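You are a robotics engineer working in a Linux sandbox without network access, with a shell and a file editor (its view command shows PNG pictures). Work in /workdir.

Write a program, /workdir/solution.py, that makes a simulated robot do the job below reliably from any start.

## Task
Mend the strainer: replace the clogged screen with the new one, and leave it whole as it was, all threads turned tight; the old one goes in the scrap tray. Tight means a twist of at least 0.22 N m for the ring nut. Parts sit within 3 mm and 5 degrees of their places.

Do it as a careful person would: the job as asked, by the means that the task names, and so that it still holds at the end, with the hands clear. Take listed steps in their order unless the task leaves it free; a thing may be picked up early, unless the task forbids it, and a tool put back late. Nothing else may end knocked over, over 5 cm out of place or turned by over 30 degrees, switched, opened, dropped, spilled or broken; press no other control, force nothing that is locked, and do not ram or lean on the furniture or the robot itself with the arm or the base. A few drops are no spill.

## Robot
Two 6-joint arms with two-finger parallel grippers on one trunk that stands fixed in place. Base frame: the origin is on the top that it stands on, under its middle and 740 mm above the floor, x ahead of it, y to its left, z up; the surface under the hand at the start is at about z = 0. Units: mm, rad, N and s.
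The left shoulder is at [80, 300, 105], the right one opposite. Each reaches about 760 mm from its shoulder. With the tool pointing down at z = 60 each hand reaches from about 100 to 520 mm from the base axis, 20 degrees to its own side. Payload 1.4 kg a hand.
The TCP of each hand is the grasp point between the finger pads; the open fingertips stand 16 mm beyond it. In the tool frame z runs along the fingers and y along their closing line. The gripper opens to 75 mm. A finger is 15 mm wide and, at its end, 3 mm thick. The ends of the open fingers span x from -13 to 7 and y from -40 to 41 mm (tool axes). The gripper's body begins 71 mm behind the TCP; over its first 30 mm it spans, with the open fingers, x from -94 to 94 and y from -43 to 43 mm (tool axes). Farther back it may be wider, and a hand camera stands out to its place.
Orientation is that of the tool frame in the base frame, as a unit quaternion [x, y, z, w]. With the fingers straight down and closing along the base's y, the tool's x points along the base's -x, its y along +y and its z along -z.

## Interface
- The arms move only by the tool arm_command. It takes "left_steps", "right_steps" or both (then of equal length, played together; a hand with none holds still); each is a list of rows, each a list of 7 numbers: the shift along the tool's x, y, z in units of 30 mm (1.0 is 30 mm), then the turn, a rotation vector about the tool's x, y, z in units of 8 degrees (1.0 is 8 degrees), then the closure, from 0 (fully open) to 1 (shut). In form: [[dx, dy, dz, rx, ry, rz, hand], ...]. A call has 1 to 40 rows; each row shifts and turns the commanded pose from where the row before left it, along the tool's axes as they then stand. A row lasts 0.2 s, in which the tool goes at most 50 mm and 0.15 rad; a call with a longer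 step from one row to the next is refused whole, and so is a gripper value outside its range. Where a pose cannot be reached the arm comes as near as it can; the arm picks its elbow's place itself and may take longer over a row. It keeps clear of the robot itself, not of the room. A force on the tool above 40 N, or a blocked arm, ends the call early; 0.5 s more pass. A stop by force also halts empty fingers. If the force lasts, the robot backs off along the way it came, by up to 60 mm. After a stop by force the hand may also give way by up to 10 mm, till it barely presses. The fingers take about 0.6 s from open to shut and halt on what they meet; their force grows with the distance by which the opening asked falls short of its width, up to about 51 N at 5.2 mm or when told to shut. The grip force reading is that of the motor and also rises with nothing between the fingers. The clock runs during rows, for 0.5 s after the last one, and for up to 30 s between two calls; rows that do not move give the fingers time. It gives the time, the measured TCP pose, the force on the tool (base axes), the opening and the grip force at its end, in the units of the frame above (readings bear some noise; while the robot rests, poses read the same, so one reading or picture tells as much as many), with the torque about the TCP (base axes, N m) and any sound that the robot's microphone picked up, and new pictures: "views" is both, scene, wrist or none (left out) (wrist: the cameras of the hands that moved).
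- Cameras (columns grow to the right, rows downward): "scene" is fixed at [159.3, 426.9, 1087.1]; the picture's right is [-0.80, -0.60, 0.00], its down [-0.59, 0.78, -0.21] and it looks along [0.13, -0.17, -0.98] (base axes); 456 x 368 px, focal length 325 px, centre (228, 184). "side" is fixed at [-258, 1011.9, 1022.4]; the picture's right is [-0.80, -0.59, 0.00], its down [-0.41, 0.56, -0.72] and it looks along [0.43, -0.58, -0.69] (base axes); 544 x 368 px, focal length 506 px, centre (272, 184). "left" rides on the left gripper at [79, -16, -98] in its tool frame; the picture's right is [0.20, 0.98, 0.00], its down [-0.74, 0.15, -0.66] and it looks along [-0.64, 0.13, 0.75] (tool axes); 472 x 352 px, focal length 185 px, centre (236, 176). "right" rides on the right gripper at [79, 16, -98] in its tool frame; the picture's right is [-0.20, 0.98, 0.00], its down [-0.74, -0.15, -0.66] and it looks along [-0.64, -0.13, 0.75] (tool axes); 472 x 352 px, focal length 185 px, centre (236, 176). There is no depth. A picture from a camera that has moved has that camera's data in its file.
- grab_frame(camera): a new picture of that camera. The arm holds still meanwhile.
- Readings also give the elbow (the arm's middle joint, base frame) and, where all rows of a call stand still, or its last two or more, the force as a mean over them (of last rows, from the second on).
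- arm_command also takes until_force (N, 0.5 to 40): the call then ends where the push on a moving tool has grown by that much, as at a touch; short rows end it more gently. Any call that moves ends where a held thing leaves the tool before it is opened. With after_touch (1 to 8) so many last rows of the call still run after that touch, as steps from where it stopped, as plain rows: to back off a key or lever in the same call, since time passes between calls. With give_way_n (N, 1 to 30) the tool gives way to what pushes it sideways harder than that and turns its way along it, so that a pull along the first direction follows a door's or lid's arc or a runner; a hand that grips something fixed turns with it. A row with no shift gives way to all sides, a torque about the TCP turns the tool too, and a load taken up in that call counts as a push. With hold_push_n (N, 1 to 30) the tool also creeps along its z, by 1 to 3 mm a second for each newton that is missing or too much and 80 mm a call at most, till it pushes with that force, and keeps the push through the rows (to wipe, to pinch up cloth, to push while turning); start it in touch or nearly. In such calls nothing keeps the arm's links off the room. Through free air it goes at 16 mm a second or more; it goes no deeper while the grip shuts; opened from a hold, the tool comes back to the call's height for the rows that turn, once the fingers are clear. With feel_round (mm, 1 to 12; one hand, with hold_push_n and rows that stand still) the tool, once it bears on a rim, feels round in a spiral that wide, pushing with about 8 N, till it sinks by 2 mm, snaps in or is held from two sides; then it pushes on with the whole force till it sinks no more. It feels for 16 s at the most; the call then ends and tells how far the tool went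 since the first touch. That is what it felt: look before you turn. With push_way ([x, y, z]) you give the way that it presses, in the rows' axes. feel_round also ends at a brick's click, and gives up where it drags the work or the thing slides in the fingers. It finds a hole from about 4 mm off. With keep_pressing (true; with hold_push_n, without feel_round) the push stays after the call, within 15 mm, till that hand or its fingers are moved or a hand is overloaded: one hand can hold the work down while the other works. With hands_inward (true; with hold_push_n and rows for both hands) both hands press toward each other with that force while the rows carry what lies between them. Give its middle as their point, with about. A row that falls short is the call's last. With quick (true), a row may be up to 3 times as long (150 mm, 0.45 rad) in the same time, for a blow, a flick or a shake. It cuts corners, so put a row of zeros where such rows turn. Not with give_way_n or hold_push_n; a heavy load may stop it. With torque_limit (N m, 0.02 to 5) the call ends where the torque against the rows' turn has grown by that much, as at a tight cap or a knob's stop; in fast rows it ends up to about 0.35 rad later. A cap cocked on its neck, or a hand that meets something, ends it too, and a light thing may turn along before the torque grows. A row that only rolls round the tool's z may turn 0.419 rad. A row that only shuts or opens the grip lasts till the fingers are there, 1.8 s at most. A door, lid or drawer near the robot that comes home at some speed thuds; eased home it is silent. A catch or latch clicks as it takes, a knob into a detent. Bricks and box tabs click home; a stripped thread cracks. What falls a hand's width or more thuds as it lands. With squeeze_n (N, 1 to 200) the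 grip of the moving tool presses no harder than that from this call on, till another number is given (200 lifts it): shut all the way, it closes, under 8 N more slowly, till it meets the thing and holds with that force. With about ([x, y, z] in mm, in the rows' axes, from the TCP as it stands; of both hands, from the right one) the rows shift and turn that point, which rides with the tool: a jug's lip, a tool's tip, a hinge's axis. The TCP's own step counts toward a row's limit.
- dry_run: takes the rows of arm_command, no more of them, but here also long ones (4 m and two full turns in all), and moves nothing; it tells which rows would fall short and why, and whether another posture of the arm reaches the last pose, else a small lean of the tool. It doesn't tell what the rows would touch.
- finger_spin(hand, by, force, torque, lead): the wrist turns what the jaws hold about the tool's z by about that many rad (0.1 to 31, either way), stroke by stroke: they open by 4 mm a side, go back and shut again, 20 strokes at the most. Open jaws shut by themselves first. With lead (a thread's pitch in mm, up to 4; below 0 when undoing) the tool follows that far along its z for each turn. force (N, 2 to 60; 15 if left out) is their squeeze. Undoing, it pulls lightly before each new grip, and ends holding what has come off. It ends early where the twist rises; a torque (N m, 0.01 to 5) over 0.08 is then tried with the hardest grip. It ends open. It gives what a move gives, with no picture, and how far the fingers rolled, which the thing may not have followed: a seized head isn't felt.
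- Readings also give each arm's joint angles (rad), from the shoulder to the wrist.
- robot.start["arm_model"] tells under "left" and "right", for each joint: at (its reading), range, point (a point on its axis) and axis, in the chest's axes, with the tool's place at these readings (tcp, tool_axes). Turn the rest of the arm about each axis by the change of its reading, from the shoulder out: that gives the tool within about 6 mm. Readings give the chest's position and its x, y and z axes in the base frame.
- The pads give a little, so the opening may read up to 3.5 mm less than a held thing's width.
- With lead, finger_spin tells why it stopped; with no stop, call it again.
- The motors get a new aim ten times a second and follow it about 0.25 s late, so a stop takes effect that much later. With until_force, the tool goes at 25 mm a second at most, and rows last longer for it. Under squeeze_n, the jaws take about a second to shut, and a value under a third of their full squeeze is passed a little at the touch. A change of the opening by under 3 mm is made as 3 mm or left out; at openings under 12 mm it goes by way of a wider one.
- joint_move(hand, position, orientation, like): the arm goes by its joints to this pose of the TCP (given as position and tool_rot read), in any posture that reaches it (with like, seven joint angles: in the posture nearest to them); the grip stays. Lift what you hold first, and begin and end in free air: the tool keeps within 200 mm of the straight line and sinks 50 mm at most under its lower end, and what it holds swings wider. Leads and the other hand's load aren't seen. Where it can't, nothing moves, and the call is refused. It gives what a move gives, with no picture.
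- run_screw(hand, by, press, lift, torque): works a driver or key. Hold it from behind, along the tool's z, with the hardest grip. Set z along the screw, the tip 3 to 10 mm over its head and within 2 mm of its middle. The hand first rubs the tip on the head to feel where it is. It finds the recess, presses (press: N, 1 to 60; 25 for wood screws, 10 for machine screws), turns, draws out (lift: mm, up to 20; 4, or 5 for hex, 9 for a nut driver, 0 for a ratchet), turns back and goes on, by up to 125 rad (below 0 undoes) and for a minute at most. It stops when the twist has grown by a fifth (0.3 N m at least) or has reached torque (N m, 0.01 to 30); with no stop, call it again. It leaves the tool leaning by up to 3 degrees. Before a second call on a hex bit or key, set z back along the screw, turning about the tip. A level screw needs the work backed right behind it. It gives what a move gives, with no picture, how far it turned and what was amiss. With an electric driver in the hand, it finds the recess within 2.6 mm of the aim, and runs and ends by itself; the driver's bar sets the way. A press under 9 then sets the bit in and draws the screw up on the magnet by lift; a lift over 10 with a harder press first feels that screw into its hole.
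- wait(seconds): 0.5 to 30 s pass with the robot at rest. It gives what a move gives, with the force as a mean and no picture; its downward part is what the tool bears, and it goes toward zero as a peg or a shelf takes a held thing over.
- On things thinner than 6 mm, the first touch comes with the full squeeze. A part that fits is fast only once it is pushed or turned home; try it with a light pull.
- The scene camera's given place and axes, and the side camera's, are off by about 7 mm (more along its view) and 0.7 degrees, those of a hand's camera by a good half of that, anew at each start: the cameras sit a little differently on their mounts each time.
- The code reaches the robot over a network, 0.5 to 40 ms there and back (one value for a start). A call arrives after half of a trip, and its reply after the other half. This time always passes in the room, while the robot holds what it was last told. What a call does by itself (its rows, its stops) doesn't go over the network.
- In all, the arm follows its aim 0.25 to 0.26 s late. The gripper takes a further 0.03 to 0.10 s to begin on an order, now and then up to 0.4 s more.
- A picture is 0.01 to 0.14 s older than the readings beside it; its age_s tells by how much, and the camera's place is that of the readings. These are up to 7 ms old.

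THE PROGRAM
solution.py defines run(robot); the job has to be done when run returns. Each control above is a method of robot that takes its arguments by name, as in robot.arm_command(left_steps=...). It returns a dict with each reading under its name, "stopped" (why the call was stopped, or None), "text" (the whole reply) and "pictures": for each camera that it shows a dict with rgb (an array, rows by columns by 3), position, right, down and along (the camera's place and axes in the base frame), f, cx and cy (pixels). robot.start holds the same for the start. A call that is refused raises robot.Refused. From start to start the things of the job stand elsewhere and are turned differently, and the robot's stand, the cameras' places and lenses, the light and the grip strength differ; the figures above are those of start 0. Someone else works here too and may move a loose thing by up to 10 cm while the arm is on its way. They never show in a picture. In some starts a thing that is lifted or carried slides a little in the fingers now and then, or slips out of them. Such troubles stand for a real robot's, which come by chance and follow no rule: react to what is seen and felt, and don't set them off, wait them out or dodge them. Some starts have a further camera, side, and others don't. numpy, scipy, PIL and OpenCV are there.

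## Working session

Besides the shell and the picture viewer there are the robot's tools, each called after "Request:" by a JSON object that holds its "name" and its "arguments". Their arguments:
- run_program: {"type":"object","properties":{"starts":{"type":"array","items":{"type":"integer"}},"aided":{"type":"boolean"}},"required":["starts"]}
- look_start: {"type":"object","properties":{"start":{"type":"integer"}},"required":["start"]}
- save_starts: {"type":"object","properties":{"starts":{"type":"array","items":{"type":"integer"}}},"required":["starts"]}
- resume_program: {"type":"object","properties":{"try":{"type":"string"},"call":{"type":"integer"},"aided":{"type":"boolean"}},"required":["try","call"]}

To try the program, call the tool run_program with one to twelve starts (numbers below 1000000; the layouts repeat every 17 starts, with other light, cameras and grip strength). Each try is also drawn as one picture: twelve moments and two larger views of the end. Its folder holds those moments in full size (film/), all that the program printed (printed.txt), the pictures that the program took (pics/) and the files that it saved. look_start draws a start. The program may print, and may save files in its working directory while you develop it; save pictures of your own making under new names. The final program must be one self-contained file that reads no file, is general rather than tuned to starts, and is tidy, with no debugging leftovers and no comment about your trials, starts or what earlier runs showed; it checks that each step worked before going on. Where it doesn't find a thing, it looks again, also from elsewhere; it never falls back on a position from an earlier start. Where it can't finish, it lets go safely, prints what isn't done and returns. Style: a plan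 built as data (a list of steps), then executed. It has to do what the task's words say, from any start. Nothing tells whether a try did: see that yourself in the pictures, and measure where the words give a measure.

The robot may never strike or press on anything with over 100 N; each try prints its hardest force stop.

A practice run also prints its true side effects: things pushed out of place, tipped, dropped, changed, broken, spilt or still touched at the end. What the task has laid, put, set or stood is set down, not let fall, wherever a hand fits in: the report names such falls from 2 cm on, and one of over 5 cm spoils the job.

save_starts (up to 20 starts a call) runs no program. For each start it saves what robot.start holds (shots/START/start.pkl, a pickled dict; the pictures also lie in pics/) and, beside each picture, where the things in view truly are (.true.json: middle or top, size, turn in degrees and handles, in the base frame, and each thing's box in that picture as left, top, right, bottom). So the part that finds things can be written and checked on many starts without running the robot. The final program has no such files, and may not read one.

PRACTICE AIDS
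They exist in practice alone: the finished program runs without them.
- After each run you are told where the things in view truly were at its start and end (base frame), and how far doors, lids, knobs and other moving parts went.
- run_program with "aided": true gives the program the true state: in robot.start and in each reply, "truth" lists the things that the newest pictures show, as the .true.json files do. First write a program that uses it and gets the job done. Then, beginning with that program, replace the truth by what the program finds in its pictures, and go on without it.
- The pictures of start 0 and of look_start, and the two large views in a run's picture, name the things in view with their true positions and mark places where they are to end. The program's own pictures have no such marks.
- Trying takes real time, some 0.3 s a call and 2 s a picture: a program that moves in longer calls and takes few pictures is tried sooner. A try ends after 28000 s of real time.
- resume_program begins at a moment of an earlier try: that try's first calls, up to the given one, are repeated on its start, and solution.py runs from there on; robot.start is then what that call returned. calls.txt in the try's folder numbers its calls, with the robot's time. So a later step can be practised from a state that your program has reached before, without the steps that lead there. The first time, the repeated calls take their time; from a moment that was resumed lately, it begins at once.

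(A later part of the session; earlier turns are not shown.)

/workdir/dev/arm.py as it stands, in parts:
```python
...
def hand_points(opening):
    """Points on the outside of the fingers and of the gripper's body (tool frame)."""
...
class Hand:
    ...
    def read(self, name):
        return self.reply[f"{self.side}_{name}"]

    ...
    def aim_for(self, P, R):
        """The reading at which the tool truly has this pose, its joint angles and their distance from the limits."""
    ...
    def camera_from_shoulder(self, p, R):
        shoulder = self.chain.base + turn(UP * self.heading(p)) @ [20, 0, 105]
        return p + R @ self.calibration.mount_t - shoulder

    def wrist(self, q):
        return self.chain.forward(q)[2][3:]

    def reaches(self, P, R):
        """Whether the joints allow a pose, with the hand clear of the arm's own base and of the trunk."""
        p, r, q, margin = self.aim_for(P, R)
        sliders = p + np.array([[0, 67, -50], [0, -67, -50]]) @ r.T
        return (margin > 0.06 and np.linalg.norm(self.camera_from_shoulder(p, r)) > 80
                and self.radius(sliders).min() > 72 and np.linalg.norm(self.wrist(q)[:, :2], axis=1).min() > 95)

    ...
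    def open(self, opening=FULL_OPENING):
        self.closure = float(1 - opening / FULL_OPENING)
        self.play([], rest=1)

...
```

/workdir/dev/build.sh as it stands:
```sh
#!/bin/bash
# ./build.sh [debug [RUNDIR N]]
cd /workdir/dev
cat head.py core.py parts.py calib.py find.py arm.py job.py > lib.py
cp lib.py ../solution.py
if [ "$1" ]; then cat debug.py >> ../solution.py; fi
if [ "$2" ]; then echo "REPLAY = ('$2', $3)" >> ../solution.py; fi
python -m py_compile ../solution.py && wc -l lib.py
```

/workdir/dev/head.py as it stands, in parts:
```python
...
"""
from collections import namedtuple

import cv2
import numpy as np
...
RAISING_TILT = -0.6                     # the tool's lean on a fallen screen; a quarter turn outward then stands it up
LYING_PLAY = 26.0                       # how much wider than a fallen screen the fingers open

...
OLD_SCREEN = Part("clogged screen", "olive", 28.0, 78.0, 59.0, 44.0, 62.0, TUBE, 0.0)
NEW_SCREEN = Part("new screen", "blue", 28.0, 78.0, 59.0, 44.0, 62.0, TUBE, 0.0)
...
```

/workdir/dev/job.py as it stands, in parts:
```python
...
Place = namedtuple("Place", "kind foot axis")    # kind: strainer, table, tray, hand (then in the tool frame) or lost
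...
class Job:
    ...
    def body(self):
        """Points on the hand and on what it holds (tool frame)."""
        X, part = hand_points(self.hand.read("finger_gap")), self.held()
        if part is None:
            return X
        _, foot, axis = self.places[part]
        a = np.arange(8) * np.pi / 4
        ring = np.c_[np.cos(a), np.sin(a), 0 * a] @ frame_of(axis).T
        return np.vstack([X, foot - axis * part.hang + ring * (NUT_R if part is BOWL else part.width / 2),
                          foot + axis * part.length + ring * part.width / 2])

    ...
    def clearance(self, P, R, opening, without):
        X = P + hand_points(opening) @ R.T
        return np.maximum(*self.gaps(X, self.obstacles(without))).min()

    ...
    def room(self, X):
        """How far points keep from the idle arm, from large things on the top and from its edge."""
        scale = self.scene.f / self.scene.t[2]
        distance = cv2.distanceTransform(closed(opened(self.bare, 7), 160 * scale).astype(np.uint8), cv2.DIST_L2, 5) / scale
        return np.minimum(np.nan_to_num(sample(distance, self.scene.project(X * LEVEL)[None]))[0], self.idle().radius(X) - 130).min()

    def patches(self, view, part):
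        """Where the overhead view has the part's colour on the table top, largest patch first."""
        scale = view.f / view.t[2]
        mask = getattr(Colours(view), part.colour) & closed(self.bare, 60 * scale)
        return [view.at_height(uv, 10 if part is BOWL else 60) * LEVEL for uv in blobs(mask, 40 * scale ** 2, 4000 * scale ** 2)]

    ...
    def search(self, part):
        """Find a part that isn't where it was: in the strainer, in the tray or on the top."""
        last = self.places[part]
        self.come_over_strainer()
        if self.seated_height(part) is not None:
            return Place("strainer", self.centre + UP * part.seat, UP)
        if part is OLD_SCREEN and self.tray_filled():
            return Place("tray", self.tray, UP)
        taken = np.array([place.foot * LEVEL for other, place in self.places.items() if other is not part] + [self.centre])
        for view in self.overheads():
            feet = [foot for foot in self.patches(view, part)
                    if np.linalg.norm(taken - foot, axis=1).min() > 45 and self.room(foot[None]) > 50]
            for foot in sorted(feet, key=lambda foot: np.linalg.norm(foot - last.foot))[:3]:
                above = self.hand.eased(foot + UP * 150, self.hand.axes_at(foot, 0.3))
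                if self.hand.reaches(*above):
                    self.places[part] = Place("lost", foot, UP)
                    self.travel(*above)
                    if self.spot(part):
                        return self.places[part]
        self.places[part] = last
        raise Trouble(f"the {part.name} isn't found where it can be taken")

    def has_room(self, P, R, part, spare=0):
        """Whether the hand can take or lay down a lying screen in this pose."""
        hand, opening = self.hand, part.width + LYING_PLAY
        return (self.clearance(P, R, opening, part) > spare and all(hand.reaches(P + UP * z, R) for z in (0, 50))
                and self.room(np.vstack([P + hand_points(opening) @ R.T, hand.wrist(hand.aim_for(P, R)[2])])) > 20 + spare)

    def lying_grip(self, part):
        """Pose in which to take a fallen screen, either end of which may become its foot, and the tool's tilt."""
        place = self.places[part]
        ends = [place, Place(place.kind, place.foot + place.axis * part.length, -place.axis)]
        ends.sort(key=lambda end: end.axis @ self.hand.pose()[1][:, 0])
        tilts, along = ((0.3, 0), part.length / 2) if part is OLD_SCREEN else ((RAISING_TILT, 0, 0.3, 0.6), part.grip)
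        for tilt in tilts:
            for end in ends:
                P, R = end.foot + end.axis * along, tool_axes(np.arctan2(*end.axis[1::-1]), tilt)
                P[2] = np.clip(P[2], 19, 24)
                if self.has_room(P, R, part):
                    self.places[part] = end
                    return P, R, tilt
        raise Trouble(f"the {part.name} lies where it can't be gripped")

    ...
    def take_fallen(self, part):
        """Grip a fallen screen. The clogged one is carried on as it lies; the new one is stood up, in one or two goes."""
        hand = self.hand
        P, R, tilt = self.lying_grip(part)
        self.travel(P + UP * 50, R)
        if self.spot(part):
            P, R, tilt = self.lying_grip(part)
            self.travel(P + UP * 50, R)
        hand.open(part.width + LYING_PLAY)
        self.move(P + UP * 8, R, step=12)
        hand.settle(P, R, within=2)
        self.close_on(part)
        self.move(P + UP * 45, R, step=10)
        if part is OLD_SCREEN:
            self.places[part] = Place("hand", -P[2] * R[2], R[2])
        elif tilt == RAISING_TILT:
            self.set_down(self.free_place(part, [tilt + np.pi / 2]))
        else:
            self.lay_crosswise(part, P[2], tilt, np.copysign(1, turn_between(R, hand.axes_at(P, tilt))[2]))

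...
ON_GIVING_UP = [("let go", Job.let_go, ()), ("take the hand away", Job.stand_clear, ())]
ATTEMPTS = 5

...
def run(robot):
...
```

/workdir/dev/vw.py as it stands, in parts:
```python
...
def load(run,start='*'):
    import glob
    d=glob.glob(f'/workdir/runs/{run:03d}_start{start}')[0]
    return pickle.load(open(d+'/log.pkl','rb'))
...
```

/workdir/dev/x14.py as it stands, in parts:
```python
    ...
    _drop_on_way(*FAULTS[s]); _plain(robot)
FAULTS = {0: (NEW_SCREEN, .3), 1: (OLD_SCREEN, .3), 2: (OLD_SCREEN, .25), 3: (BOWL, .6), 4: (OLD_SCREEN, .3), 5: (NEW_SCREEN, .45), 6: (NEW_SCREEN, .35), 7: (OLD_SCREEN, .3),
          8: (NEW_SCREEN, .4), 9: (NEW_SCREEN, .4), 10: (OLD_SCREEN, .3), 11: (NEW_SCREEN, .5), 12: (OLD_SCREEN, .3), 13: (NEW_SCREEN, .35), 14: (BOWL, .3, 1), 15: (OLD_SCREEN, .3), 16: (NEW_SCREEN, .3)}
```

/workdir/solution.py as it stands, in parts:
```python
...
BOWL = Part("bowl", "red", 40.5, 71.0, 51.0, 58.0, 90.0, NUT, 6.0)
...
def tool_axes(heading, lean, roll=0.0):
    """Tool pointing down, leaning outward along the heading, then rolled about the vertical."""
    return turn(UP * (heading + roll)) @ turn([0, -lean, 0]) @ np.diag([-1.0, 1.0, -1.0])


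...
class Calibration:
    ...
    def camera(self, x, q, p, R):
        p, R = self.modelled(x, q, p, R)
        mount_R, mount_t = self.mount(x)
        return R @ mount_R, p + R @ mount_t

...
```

```bash
cd /workdir/dev; python - <<'EOF'
s=open('arm.py').read()
s=s.replace('''        return (margin > 0.06 and np.linalg.norm(self.camera_from_shoulder(p, r)) > 80
''','''        camera = self.camera_from_shoulder(p, r)
        return (margin > 0.06 and np.linalg.norm(camera) > 80 and (camera[2] > 0 or np.hypot(*camera[:2]) > 100)
''')
open('arm.py','w').write(s)
s=open('head.py').read()
s=s.replace("LYING_PLAY = 26.0","LYING_PLAY = 22.0")
open('head.py','w').write(s)
s=open('job.py').read()
s=s.replace('''        tilts, along = ((0.3, 0), part.length / 2) if part is OLD_SCREEN else ((RAISING_TILT, 0, 0.3, 0.6), part.grip)
        for tilt in tilts:
            for end in ends:
                P, R = end.foot + end.axis * along, tool_axes(np.arctan2(*end.axis[1::-1]), tilt)
                P[2] = np.clip(P[2], 19, 24)
                if self.has_room(P, R, part):
                    self.places[part] = end
                    return P, R, tilt
''','''        grips = [(RAISING_TILT, part.grip)] * (part is NEW_SCREEN) + list(product((0.3, 0, 0.5), (39, 24, 54)))
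        for spare, (tilt, along), end in product((4, -4), grips, ends):
            P, R = end.foot + end.axis * along, tool_axes(np.arctan2(*end.axis[1::-1]), tilt)
            P[2] = np.clip(P[2], 19, 24)
            if self.has_room(P, R, part, spare):
                self.places[part] = end
                return P, R, tilt
''')
s=s.replace("def has_room(self, P, R, part, spare=0):","def has_room(self, P, R, part, spare):")
s=s.replace("hand.wrist(hand.aim_for(P, R)[2])])) > 20 + spare)","hand.wrist(hand.aim_for(P, R)[2])])) > 10 + 2 * spare)")
s=s.replace('''            feet = [foot for foot in self.patches(view, part)
                    if np.linalg.norm(taken - foot, axis=1).min() > 45 and self.room(foot[None]) > 50]
''','''            feet = [foot for foot in self.patches(view, part)
                    if self.room(foot[None]) > 50 and (part is not OLD_SCREEN or np.linalg.norm(taken - foot, axis=1).min() > 40)]
''')
s=s.replace("ATTEMPTS = 5","ATTEMPTS = 6")
open('job.py','w').write(s)
s=open('head.py').read()
s=s.replace("from collections import namedtuple\n","from collections import namedtuple\nfrom itertools import product\n")
open('head.py','w').write(s)
EOF
./build.sh
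cat > t_re.py <<'EOF'
"""Which grips the present code finds for the fallen screens of an earlier run."""
import sys,pickle,os,io,contextlib,numpy as np,lib
from multiprocessing import Pool
def one(s):
    os.makedirs('/tmp/rp%d'%s,exist_ok=True); os.chdir('/tmp/rp%d'%s); d='/workdir/runs/%03d_start%d/'%(int(sys.argv[1]),s)
    g={'__name__':'sol'}; exec(open(d+'solution.py').read(),g); start,L=pickle.load(open(d+'log.pkl','rb'))
    class Rb:
        class Refused(Exception): pass
    Rb.start=start; rec=g['Recorder'](Rb,[l[3] for l in L]); out=[]
    def lg(self,part):
        self.__class__=lib.Job
        for h in self.hands: h.__class__=lib.Hand
        self.places={getattr(lib,n):lib.Place(*self.places[g[n]]) for n in ('BOWL','OLD_SCREEN','NEW_SCREEN')}; part=[p for p in self.places if p==part][0]
        rec2=[]; hr=lib.Job.has_room
        def h2(self,P,R,part,spare):
            hand=self.hand; op=part.width+lib.LYING_PLAY
            if spare<0 and all(hand.reaches(P+lib.UP*z,R) for z in (0,50)): rec2.append('c%d m%d'%(self.clearance(P,R,op,part),self.room(np.vstack([P+lib.hand_points(op)@R.T,hand.wrist(hand.aim_for(P,R)[2])]))))
            return hr(self,P,R,part,spare)
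        lib.Job.has_room=h2
        try: r=self.lying_grip(part); out.append((r[0].round(),r[2]))
        except lib.Trouble: out.append(rec2)
        lib.Job.has_room=hr
        raise KeyboardInterrupt
    g['Job'].lying_grip=lg
    try:
        with contextlib.redirect_stdout(io.StringIO()): g['_run'](rec)
    except KeyboardInterrupt: pass
    return s,out
if __name__=='__main__':
    for r in Pool(2).map(one,eval(sys.argv[2])): print(r)
EOF
python t_re.py 22 "[1,2,4,11]"
```

```text
1445 lib.py
(1, [(array([377., 230.,  19.]), 0.3)])
(2, [[]])
(4, [(array([243., -72.,  19.]), 0.3)])
(11, [(array([263.,  54.,  19.]), 0.3)])
```

```bash
cd /workdir/dev; python - <<'EOF'
s=open('job.py').read()
s=s.replace('''            self.places[part] = Place("hand", -P[2] * R[2], R[2])
''','''            _, foot, axis = self.places[part]
            self.places[part] = Place("hand", foot + (axis * part.length - R[2] * part.width) / 2, R[2])
''')
open('job.py','w').write(s)
s=open('x14.py').read()
a=s.index("FAULTS = {")
s=s[:a]+'''FAULTS = {0: (NEW_SCREEN, .2), 1: (OLD_SCREEN, .1), 2: (OLD_SCREEN, .05), 3: (BOWL, .05), 4: (OLD_SCREEN, .15), 5: (NEW_SCREEN, .25), 6: (OLD_SCREEN, .2), 7: (NEW_SCREEN, .3),
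          8: (NEW_SCREEN, .4), 9: (OLD_SCREEN, .1), 10: (NEW_SCREEN, .3), 11: (NEW_SCREEN, .5), 12: (OLD_SCREEN, .2), 13: (NEW_SCREEN, .35), 14: (BOWL, .25, 1), 15: (OLD_SCREEN, .3), 16: (NEW_SCREEN, .3)}
'''
open('x14.py','w').write(s)
EOF
./build.sh; cp ../solution.py ../keep/v3_wip.py; python sweep.py 60 5 1 | tail -8; ./build.sh debug; cat x14.py >> ../solution.py
```

```text
1446 lib.py
[400   0] [286 202] l r453 clogged screen>tray: the clogged screen is out of reach []
[400   0] [ 423 -108] l r453 clogged screen>tray: the clogged screen is out of reach []
[400   0] [271 118] l r453 clogged screen>tray: the clogged screen is out of reach []
failed 3 of 60
1446 lib.py
```

Request:
{"name": "run_program", "arguments": {"starts": [1,3,4,6,7,8,11,12,13,14,15,16], "aided": true}}

```text
start 1: the program ran to its end; ended at 431 s after 229 calls; force stops 0; side effects: filter screen old was dropped, not set down; picture: runs/023_start1/film.png
truly, at the start (base frame, mm): screen middle [258.0, 465.0, 39.0], turned -41.0 degrees; strainer bowl middle [300.0, 350.0, 93.0], turned -90.0 degrees; ring nut middle [300.0, 350.0, 62.0], turned -90.0 degrees; clogged screen middle [300.0, 350.0, 83.0], turned -90.0 degrees; scrap tray top [300.0, 80.0, 4.0], turned -90.0 degrees; leaflet middle [572.0, 245.0, 133.0], turned -81.0 degrees; scrap tray middle [300.0, 80.0, 20.0], turned -90.0 degrees
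truly, at the end (base frame, mm): screen middle [258.0, 465.0, 39.0], turned -41.0 degrees; strainer bowl middle [191.0, 571.0, 35.0], turned -34.0 degrees; ring nut middle [190.0, 571.0, 10.0], turned -3.0 degrees; clogged screen middle [431.0, 246.0, 14.0], turned 54.0 degrees; scrap tray top [300.0, 80.0, 4.0], turned -90.0 degrees
put the clogged screen in the scrap tray: the clogged screen slipped out of the fingers
put the clogged screen in the scrap tray: the clogged screen isn't found where it can be taken
put the clogged screen in the scrap tray: the clogged screen isn't found where it can be taken
put the clogged screen in the scrap tray: the clogged screen isn't found where it can be taken
put the clogged screen in the scrap tray: the clogged screen isn't found where it can be taken
put the clogged screen in the scrap tray: the clogged screen isn't found where it can be taken
Not done: put the clogged screen in the scrap tray; fit the new screen; put the bowl and its nut back; turn the ring nut tight; take the hand away

start 3: the program ran to its end; ended at 428 s after 256 calls; force stops 0; side effects: none; picture: runs/023_start3/film.png
truly, at the start (base frame, mm): screen middle [365.0, 133.0, 39.0], turned 100.0 degrees; strainer bowl middle [300.0, 100.0, 93.0], turned -90.0 degrees; ring nut middle [300.0, 100.0, 62.0], turned -90.0 degrees; clogged screen middle [300.0, 100.0, 83.0], turned -90.0 degrees; scrap tray top [300.0, -170.0, 4.0], turned -90.0 degrees; scrap tray middle [300.0, -170.0, 20.0], turned -90.0 degrees; leaflet middle [551.0, 41.0, 133.0], turned -88.0 degrees
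truly, at the end (base frame, mm): screen middle [299.0, 100.0, 83.0], turned 66.0 degrees; strainer bowl middle [300.0, 100.0, 93.0], turned -87.0 degrees; ring nut middle [300.0, 100.0, 62.0], turned -94.0 degrees; clogged screen middle [293.0, -134.0, 43.0], turned -111.0 degrees; scrap tray top [300.0, -170.0, 4.0], turned -90.0 degrees
set the bowl and its nut aside: the bowl slipped out of the fingers
The strainer is mended.

start 4: the program ran to its end; ended at 462 s after 212 calls; force stops 0; side effects: filter screen old was dropped, not set down; picture: runs/023_start4/film.png
truly, at the start (base frame, mm): screen middle [246.0, 191.0, 39.0], turned -163.0 degrees; strainer bowl middle [250.0, 50.0, 93.0], turned -90.0 degrees; ring nut middle [250.0, 50.0, 62.0], turned -90.0 degrees; clogged screen middle [250.0, 50.0, 83.0], turned -90.0 degrees; scrap tray top [250.0, -220.0, 4.0], turned -90.0 degrees; scrap tray middle [250.0, -220.0, 20.0], turned -90.0 degrees; leaflet middle [479.0, -21.0, 133.0], turned -99.0 degrees
truly, at the end (base frame, mm): screen middle [246.0, 191.0, 39.0], turned -163.0 degrees; strainer bowl middle [363.0, 273.0, 35.0], turned -42.0 degrees; ring nut middle [363.0, 273.0, 10.0], turned 6.0 degrees; clogged screen middle [62.0, 44.0, 14.0], turned 40.0 degrees; scrap tray top [250.0, -220.0, 4.0], turned -90.0 degrees; scrap tray middle [250.0, -220.0, 20.0], turned -90.0 degrees
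put the clogged screen in the scrap tray: the clogged screen slipped out of the fingers
put the clogged screen in the scrap tray: the clogged screen isn't found where it can be taken
put the clogged screen in the scrap tray: the clogged screen isn't found where it can be taken
put the clogged screen in the scrap tray: the clogged screen isn't found where it can be taken
put the clogged screen in the scrap tray: the clogged screen isn't found where it can be taken
put the clogged screen in the scrap tray: the clogged screen isn't found where it can be taken
Not done: put the clogged screen in the scrap tray; fit the new screen; put the bowl and its nut back; turn the ring nut tight; take the hand away

start 6: the program ran to its end; ended at 464 s after 268 calls; force stops 0; side effects: none; picture: runs/023_start6/film.png
truly, at the start (base frame, mm): screen middle [302.0, 438.0, 39.0], turned 49.0 degrees; strainer bowl middle [250.0, 300.0, 93.0], turned -90.0 degrees; ring nut middle [250.0, 300.0, 62.0], turned -90.0 degrees; clogged screen middle [250.0, 300.0, 83.0], turned -90.0 degrees; scrap tray top [250.0, 30.0, 4.0], turned -90.0 degrees; leaflet middle [482.0, 403.0, 133.0], turned -101.0 degrees; scrap tray middle [250.0, 30.0, 20.0], turned -90.0 degrees
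truly, at the end (base frame, mm): screen middle [250.0, 300.0, 83.0], turned 17.0 degrees; strainer bowl middle [250.0, 300.0, 93.0], turned -91.0 degrees; ring nut middle [250.0, 300.0, 62.0], turned -86.0 degrees; clogged screen middle [247.0, 36.0, 18.0], turned -146.0 degrees; scrap tray top [250.0, 29.0, 4.0], turned -90.0 degrees
put the clogged screen in the scrap tray: the clogged screen slipped out of the fingers
The strainer is mended.

start 7: the program ran to its end; ended at 474 s after 283 calls; force stops 0; side effects: none; picture: runs/023_start7/film.png
truly, at the start (base frame, mm): screen middle [265.0, 469.0, 39.0], turned -157.0 degrees; strainer bowl middle [300.0, 200.0, 93.0], turned -90.0 degrees; ring nut middle [300.0, 200.0, 62.0], turned -90.0 degrees; clogged screen middle [300.0, 200.0, 83.0], turned -90.0 degrees; scrap tray top [300.0, -70.0, 4.0], turned -90.0 degrees; leaflet middle [582.0, 228.0, 133.0], turned -92.0 degrees; scrap tray middle [300.0, -70.0, 20.0], turned -90.0 degrees
truly, at the end (base frame, mm): screen middle [299.0, 200.0, 83.0], turned 63.0 degrees; strainer bowl middle [300.0, 200.0, 93.0], turned -91.0 degrees; ring nut middle [300.0, 200.0, 62.0], turned -85.0 degrees; clogged screen middle [288.0, -31.0, 43.0], turned -121.0 degrees; scrap tray top [300.0, -70.0, 4.0], turned -90.0 degrees
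fit the new screen: the new screen slipped out of the fingers
The strainer is mended.

start 8: the program ran to its end; ended at 281 s after 157 calls; force stops 0; side effects: none; picture: runs/023_start8/film.png
truly, at the start (base frame, mm): screen middle [375.0, 291.0, 39.0], turned -64.0 degrees; strainer bowl middle [354.0, 71.0, 93.0], turned -135.0 degrees; ring nut middle [354.0, 71.0, 62.0], turned -135.0 degrees; clogged screen middle [354.0, 71.0, 83.0], turned -135.0 degrees; scrap tray top [163.0, -120.0, 4.0], turned -135.0 degrees; scrap tray middle [163.0, -120.0, 20.0], turned -135.0 degrees; leaflet middle [507.0, -135.0, 133.0], turned -148.0 degrees
truly, at the end (base frame, mm): screen middle [314.0, 229.0, 14.0], turned -112.0 degrees; strainer bowl middle [284.0, 192.0, 35.0], turned -123.0 degrees; ring nut middle [284.0, 192.0, 10.0], turned -79.0 degrees; clogged screen middle [168.0, -102.0, 43.0], turned -172.0 degrees; scrap tray top [163.0, -120.0, 4.0], turned -135.0 degrees; scrap tray middle [163.0, -120.0, 20.0], turned -135.0 degrees
fit the new screen: the new screen slipped out of the fingers
fit the new screen: the new screen isn't found where it can be taken
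fit the new screen: the new screen lies where it can't be gripped
fit the new screen: the new screen lies where it can't be gripped
fit the new screen: the new screen lies where it can't be gripped
fit the new screen: the new screen lies where it can't be gripped
Not done: fit the new screen; put the bowl and its nut back; turn the ring nut tight; take the hand away

start 11: the program ran to its end; ended at 405 s after 221 calls; force stops 0; side effects: none; picture: runs/023_start11/film.png
truly, at the start (base frame, mm): screen middle [178.0, 168.0, 39.0], turned 115.0 degrees; strainer bowl middle [350.0, 50.0, 93.0], turned -90.0 degrees; ring nut middle [350.0, 50.0, 62.0], turned -90.0 degrees; clogged screen middle [350.0, 50.0, 83.0], turned -90.0 degrees; scrap tray top [350.0, -220.0, 4.0], turned -90.0 degrees; scrap tray middle [350.0, -220.0, 20.0], turned -90.0 degrees; leaflet middle [568.0, -38.0, 133.0], turned -102.0 degrees
truly, at the end (base frame, mm): screen middle [243.0, 42.0, 14.0], turned 56.0 degrees; strainer bowl middle [213.0, 11.0, 35.0], turned -109.0 degrees; ring nut middle [212.0, 12.0, 10.0], turned -74.0 degrees; clogged screen middle [341.0, -188.0, 43.0], turned -108.0 degrees; scrap tray top [350.0, -220.0, 4.0], turned -90.0 degrees; scrap tray middle [350.0, -220.0, 20.0], turned -90.0 degrees
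fit the new screen: the new screen slipped out of the fingers
fit the new screen: the new screen isn't found where it can be taken
fit the new screen: the new screen isn't found where it can be taken
fit the new screen: the new screen isn't found where it can be taken
fit the new screen: the new screen isn't found where it can be taken
fit the new screen: the new screen isn't found where it can be taken
Not done: fit the new screen; put the bowl and its nut back; turn the ring nut tight; take the hand away

start 12: the program ran to its end; ended at 556 s after 338 calls; force stops 1, the hardest at 40 N; side effects: none; picture: runs/023_start12/film.png
truly, at the start (base frame, mm): screen middle [235.0, 153.0, 39.0], turned -179.0 degrees; strainer bowl middle [350.0, 50.0, 93.0], turned -90.0 degrees; ring nut middle [350.0, 50.0, 62.0], turned -90.0 degrees; clogged screen middle [350.0, 50.0, 83.0], turned -90.0 degrees; scrap tray top [350.0, -220.0, 4.0], turned -90.0 degrees; scrap tray middle [350.0, -220.0, 20.0], turned -90.0 degrees; leaflet middle [567.0, 59.0, 133.0], turned -90.0 degrees
truly, at the end (base frame, mm): screen middle [351.0, 50.0, 83.0], turned 179.0 degrees; strainer bowl middle [350.0, 51.0, 93.0], turned -161.0 degrees; ring nut middle [350.0, 50.0, 62.0], turned -86.0 degrees; clogged screen middle [346.0, -215.0, 18.0], turned 29.0 degrees; scrap tray top [361.0, -257.0, 4.0], turned -90.0 degrees
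put the clogged screen in the scrap tray: the clogged screen slipped out of the fingers
put the clogged screen in the scrap tray: the arm stopped in row 6 (left hand): the force on the tool passed its limit at 40 N (the readings are from after the stop); the commanded pose is now the measured one
put the clogged screen in the scrap tray: the arm fell short
The strainer is mended.

start 13: the program ran to its end; ended at 476 s after 283 calls; force stops 0; side effects: none; picture: runs/023_start13/film.png
truly, at the start (base frame, mm): screen middle [216.0, 383.0, 39.0], turned -86.0 degrees; strainer bowl middle [200.0, 200.0, 93.0], turned -90.0 degrees; ring nut middle [200.0, 200.0, 62.0], turned -90.0 degrees; clogged screen middle [200.0, 200.0, 83.0], turned -90.0 degrees; scrap tray top [200.0, -70.0, 4.0], turned -90.0 degrees; leaflet middle [450.0, 302.0, 133.0], turned -95.0 degrees; scrap tray middle [200.0, -70.0, 20.0], turned -90.0 degrees
truly, at the end (base frame, mm): screen middle [201.0, 200.0, 83.0], turned 35.0 degrees; strainer bowl middle [200.0, 200.0, 93.0], turned -70.0 degrees; ring nut middle [200.0, 200.0, 62.0], turned -102.0 degrees; clogged screen middle [197.0, -63.0, 43.0], turned -120.0 degrees; scrap tray top [200.0, -70.0, 4.0], turned -90.0 degrees
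fit the new screen: the new screen slipped out of the fingers
The strainer is mended.

start 14: the program ran to its end; ended at 435 s after 266 calls; force stops 0; side effects: none; picture: runs/023_start14/film.png
truly, at the start (base frame, mm): screen middle [281.0, 480.0, 39.0], turned -62.0 degrees; strainer bowl middle [300.0, 350.0, 93.0], turned -90.0 degrees; ring nut middle [300.0, 350.0, 62.0], turned -90.0 degrees; clogged screen middle [300.0, 350.0, 83.0], turned -90.0 degrees; scrap tray top [300.0, 80.0, 4.0], turned -90.0 degrees; leaflet middle [565.0, 243.0, 133.0], turned -99.0 degrees; scrap tray middle [300.0, 80.0, 20.0], turned -90.0 degrees
truly, at the end (base frame, mm): screen middle [300.0, 350.0, 83.0], turned -136.0 degrees; strainer bowl middle [300.0, 350.0, 93.0], turned -78.0 degrees; ring nut middle [300.0, 350.0, 62.0], turned -59.0 degrees; clogged screen middle [298.0, 81.0, 43.0], turned -141.0 degrees; scrap tray top [300.0, 80.0, 4.0], turned -90.0 degrees
put the bowl and its nut back: the bowl slipped out of the fingers
The strainer is mended.

start 15: the program ran to its end; ended at 473 s after 282 calls; force stops 0; side effects: none; picture: runs/023_start15/film.png
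truly, at the start (base frame, mm): screen middle [151.0, 190.0, 39.0], turned 90.0 degrees; strainer bowl middle [300.0, 100.0, 93.0], turned -90.0 degrees; ring nut middle [300.0, 100.0, 62.0], turned -90.0 degrees; clogged screen middle [300.0, 100.0, 83.0], turned -90.0 degrees; scrap tray top [300.0, -170.0, 4.0], turned -90.0 degrees; scrap tray middle [300.0, -170.0, 20.0], turned -90.0 degrees; leaflet middle [542.0, 148.0, 133.0], turned -106.0 degrees
truly, at the end (base frame, mm): screen middle [300.0, 100.0, 83.0], turned 76.0 degrees; strainer bowl middle [300.0, 100.0, 93.0], turned -87.0 degrees; ring nut middle [300.0, 100.0, 62.0], turned -82.0 degrees; clogged screen middle [281.0, -126.0, 18.0], turned 27.0 degrees; scrap tray top [298.0, -166.0, 4.0], turned -90.0 degrees
set the bowl and its nut aside: the bowl slipped out of the fingers
put the clogged screen in the scrap tray: the clogged screen slipped out of the fingers
The strainer is mended.

start 16: the program ran to its end; ended at 531 s after 336 calls; force stops 0; side effects: none; picture: runs/023_start16/film.png
truly, at the start (base frame, mm): screen middle [343.0, 569.0, 39.0], turned -174.0 degrees; strainer bowl middle [300.0, 350.0, 93.0], turned -90.0 degrees; ring nut middle [300.0, 350.0, 62.0], turned -90.0 degrees; clogged screen middle [300.0, 350.0, 83.0], turned -90.0 degrees; scrap tray top [300.0, 80.0, 4.0], turned -90.0 degrees; leaflet middle [507.0, 456.0, 133.0], turned -81.0 degrees; scrap tray middle [300.0, 80.0, 20.0], turned -90.0 degrees
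truly, at the end (base frame, mm): 
fit the new screen: the new screen slipped out of the fingers
fit the new screen: the new screen isn't between the fingers
fit the new screen: the new screen isn't between the fingers
fit the new screen: the arm fell short
The strainer is mended.
```

```bash
cd /workdir; grep -n "FAULT" runs/023_start15/log.txt; grep -m1 -B7 -A1 "Trouble the bowl slipped" runs/023_start15/log.txt | grep -v "^ *part\|^ *cam" | cut -c1-240; echo == 12; awk '/FAULT/{f=1} f' runs/023_start12/log.txt | grep -v "^ *part \|^ *cam " | awk '/> take_fallen/{f=1} f' | sed -E 's/look (left|scene) .*(clog.*)/look \1 \2/; s/the commanded pose is now the measured one//' | grep -v "^ \{0,3\}!" | cut -c1-230 | head -42
```

```text
241:   ** FAULT drop clogged screen 3 12
  69 t144 n1 P [284.2 115.9 109.4] lag [ 2.9  2.3 -2.8] F [-0.1, 0.6, 1.0] Tz -0.01 gap 74.9 
  > close_on bowl
   70 t146 n1 P [283.5 115.  109.9] lag [ 2.3  1.4 -2.3] F [0.3, 0.2, -0.8] Tz -0.02 gap 39.6 
  < close_on None {bowl:hand[17.  0. 49.][-19.7  -0.  -53.8]}
  71 t148 n7 P [283.5 114.8 124.8] lag [ 2.2  1.3 -8.4] F [0.4, 0.0, -2.4] Tz 0.02 gap 39.6 
  72 t150 n9 P [282.9 114.7 165.9] lag [  1.2   1.5 -33.3] F [-0.4, 0.4, 0.1] Tz -0.03 gap 24.0 stopped in row 5 (left hand): the held thing left the tool; the commanded pose is now the measured one
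  73 t151 n3 P [282.7 114.5 166. ] lag [-0.2 -0.2  0.1] F [0.8, 0.2, 0.6] Tz 0.01 gap 0.0 
  ! Trouble the bowl slipped out of the fingers
 ! Trouble the bowl slipped out of the fingers
== 12
  > take_fallen clogged screen
   > lying_grip clogged screen
   < lying_grip ([239.7  96.4  19. ],R,0) 
   > travel [239.7  96.4  69. ] R
    111 t217 n13 P [238.9  94.6  74.1] lag [-0.7 -1.8  5.1] F [0.2, -0.2, 0.6] Tz 0.0 gap 75.0 
   > spot clogged screen
    112 look left clog[229, 79, 14] y-91 t90 scra[350, -220, 20] y-90 t0
   < spot True {clogged screen:table[263.6  97.8  15. ][-57.3   0.9   0.5]}
   > lying_grip clogged screen
   < lying_grip ([209.6  98.6  19. ],R,0.30) {clogged screen:table[185.6  98.9  15.7][57.3 -0.9 -0.5]}
   > travel [209.6  98.6  69. ] R
    113 t220 n11 P [208.9  96.6  86.2] lag [-0.5 -2.  17.2] F [0.1, 1.2, 11.4] Tz -0.05 gap 74.7 
   114 t222 n1 P [211.4  87.5  85.4] lag [  2.1 -11.1  16.4] F [-2.5, 1.0, 7.7] Tz -0.01 gap 50.4 
   115 t224 n6 P [216.   75.2  83.1] lag [  7.1 -23.3  56.1] F [1.3, 0.1, 2.7] Tz -0.03 gap 50.4 stopped in row 6 (left hand): the force on the tool passed its limit at 40 N (the readings are from after the stop);  stops so far: 1
> empty_hand
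> withdraw
 116 t225 n1 P [214.4  78.9  82.4] lag [-1.7  3.7 -0.8] F [-0.8, 0.9, 1.3] Tz 0.0 gap 75.0  stops so far: 1, the hardest at 40 N
 117 t226 n4 P [209.9  86.1 110.9] lag [-4.6  7.2 -9.1] F [0.1, 0.2, -0.8] Tz -0.01 gap 75.0  stops so far: 1, the hardest at 40 N
> bring clogged screen tray
 > keep_track
  118 look scene clog[229, 79, 14] y-91 t90 scra[350, -220, 20] y-90 t0
 > tray_place
 < tray_place [ 336.1 -164.3    4. ] 
 > pick_up clogged screen [ 336.1 -164.3    4. ]
  > withdraw
   119 t227 n2 P [206.5  92.3 114.8] lag [-3.6  6.2 -5.2] F [-0.7, 1.2, -0.7] Tz 0.01 gap 75.0  stops so far: 1, the hardest at 40 N
  > take_fallen clogged screen
   > lying_grip clogged screen
   < lying_grip ([209.6  98.6  19. ],R,0.30) 
   > travel [209.6  98.6  69. ] R
    120 t229 n7 P [204.4 105.9  66.9] lag [-5.3  7.3 -2. ] F [-0.2, -0.2, 0.3] Tz 0.04 gap 75.0  stops so far: 1, the hardest at 40 N
   > spot clogged screen
    121 look left clog[229, 79, 14] y-91 t90 scra[350, -220, 20] y-90 t0
   < spot True {clogged screen:table[201.   98.8  18.2][57.   0.3 -5.9]}
   > lying_grip clogged screen
   < lying_grip ([254.7  99.1  19. ],R,0) 
   > travel [254.7  99.1  69. ] R
    122 t232 n11 P [250.8 107.8  65.9] lag [-4.   8.7 -3.1] F [0.6, -0.8, 0.9] Tz -0.04 gap 75.0  stops so far: 1, the hardest at 40 N
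   123 t234 n1 P [250.2 107.9  63.7] lag [-4.6  8.8 -5.3] F [-0.4, -0.8, -0.3] Tz -0.02 gap 50.4  stops so far: 1, the hardest at 40 N
   124 t235 n5 P [248.  108.4  23.9] lag [-6.8  9.3 -3.1] F [-0.3, 0.1, 0.6] Tz 0.03 gap 50.4  stops so far: 1, the hardest at 40 N
   125 t236 n1 P [251.6 104.8  21. ] lag [-6.6 10.5 -3.5] F [-1.6, 0.5, 1.7] Tz 0.0 gap 50.2  stops so far: 1, the hardest at 40 N
   126 t237 n1 P [251.3 103.6  21.1] lag [-9.4 13.8 -1.7] F [-3.4, 3.3, 1.8] Tz 0.05 gap 50.2  stops so far: 1, the hardest at 40 N
```

```bash
cd /workdir; ls dev keep; wc -l dev/*.py | tail -40; ls runs | tail -15
```

```text
dev:
__pycache__
ana.py
arm.py
base.py
build.sh
calib.py
core.py
core_old.py
debug.py
e1.py
e2.py
e3.py
e4.py
e5.py
e6.py
e7.py
e8.py
find.py
fing.py
fing2.py
fit0.pkl
fit0.py
fit1.py
fit2.pkl
fit2.py
fit3.py
hand.py
head.py
job.py
kin.py
lib.py
parts.py
replay.py
spots21.pkl
sweep.py
sweep2.py
t_cal.py
t_collect.py
t_disc.py
t_disc2.py
t_disc3.py
t_disc4.py
t_lie.py
t_lie2.py
t_lie3.py
t_ly.py
t_mv.py
t_old.py
t_old2.py
t_re.py
t_sp.py
t_sp2.py
t_top.py
t_tray.py
vw.py
x1.py
x10.py
x11.py
x12.py
x13.py
x14.py
x1fit.py
x2.py
x3.py
x4.py
x5.py
x6.py
x7.py
x8.py
x9.py

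keep:
s021.py
v1.py
v2_wip.py
v3_wip.py
  1446 dev/lib.py
   102 dev/parts.py
    15 dev/replay.py
   101 dev/sweep.py
    25 dev/sweep2.py
    26 dev/t_cal.py
    21 dev/t_collect.py
    33 dev/t_disc.py
    14 dev/t_disc2.py
    20 dev/t_disc3.py
     9 dev/t_disc4.py
    22 dev/t_lie.py
    33 dev/t_lie2.py
    31 dev/t_lie3.py
    13 dev/t_ly.py
     8 dev/t_mv.py
    20 dev/t_old.py
    11 dev/t_old2.py
    30 dev/t_re.py
     8 dev/t_sp.py
     6 dev/t_sp2.py
     8 dev/t_top.py
     7 dev/t_tray.py
    42 dev/vw.py
    19 dev/x1.py
    63 dev/x10.py
    15 dev/x11.py
    11 dev/x12.py
    23 dev/x13.py
    29 dev/x14.py
    19 dev/x1fit.py
    11 dev/x2.py
     7 dev/x3.py
    15 dev/x4.py
    35 dev/x5.py
    12 dev/x6.py
    17 dev/x7.py
    26 dev/x8.py
    11 dev/x9.py
  5244 total
022_start7
022_start8
022_start9
023_start1
023_start11
023_start12
023_start13
023_start14
023_start15
023_start16
023_start3
023_start4
023_start6
023_start7
023_start8
```

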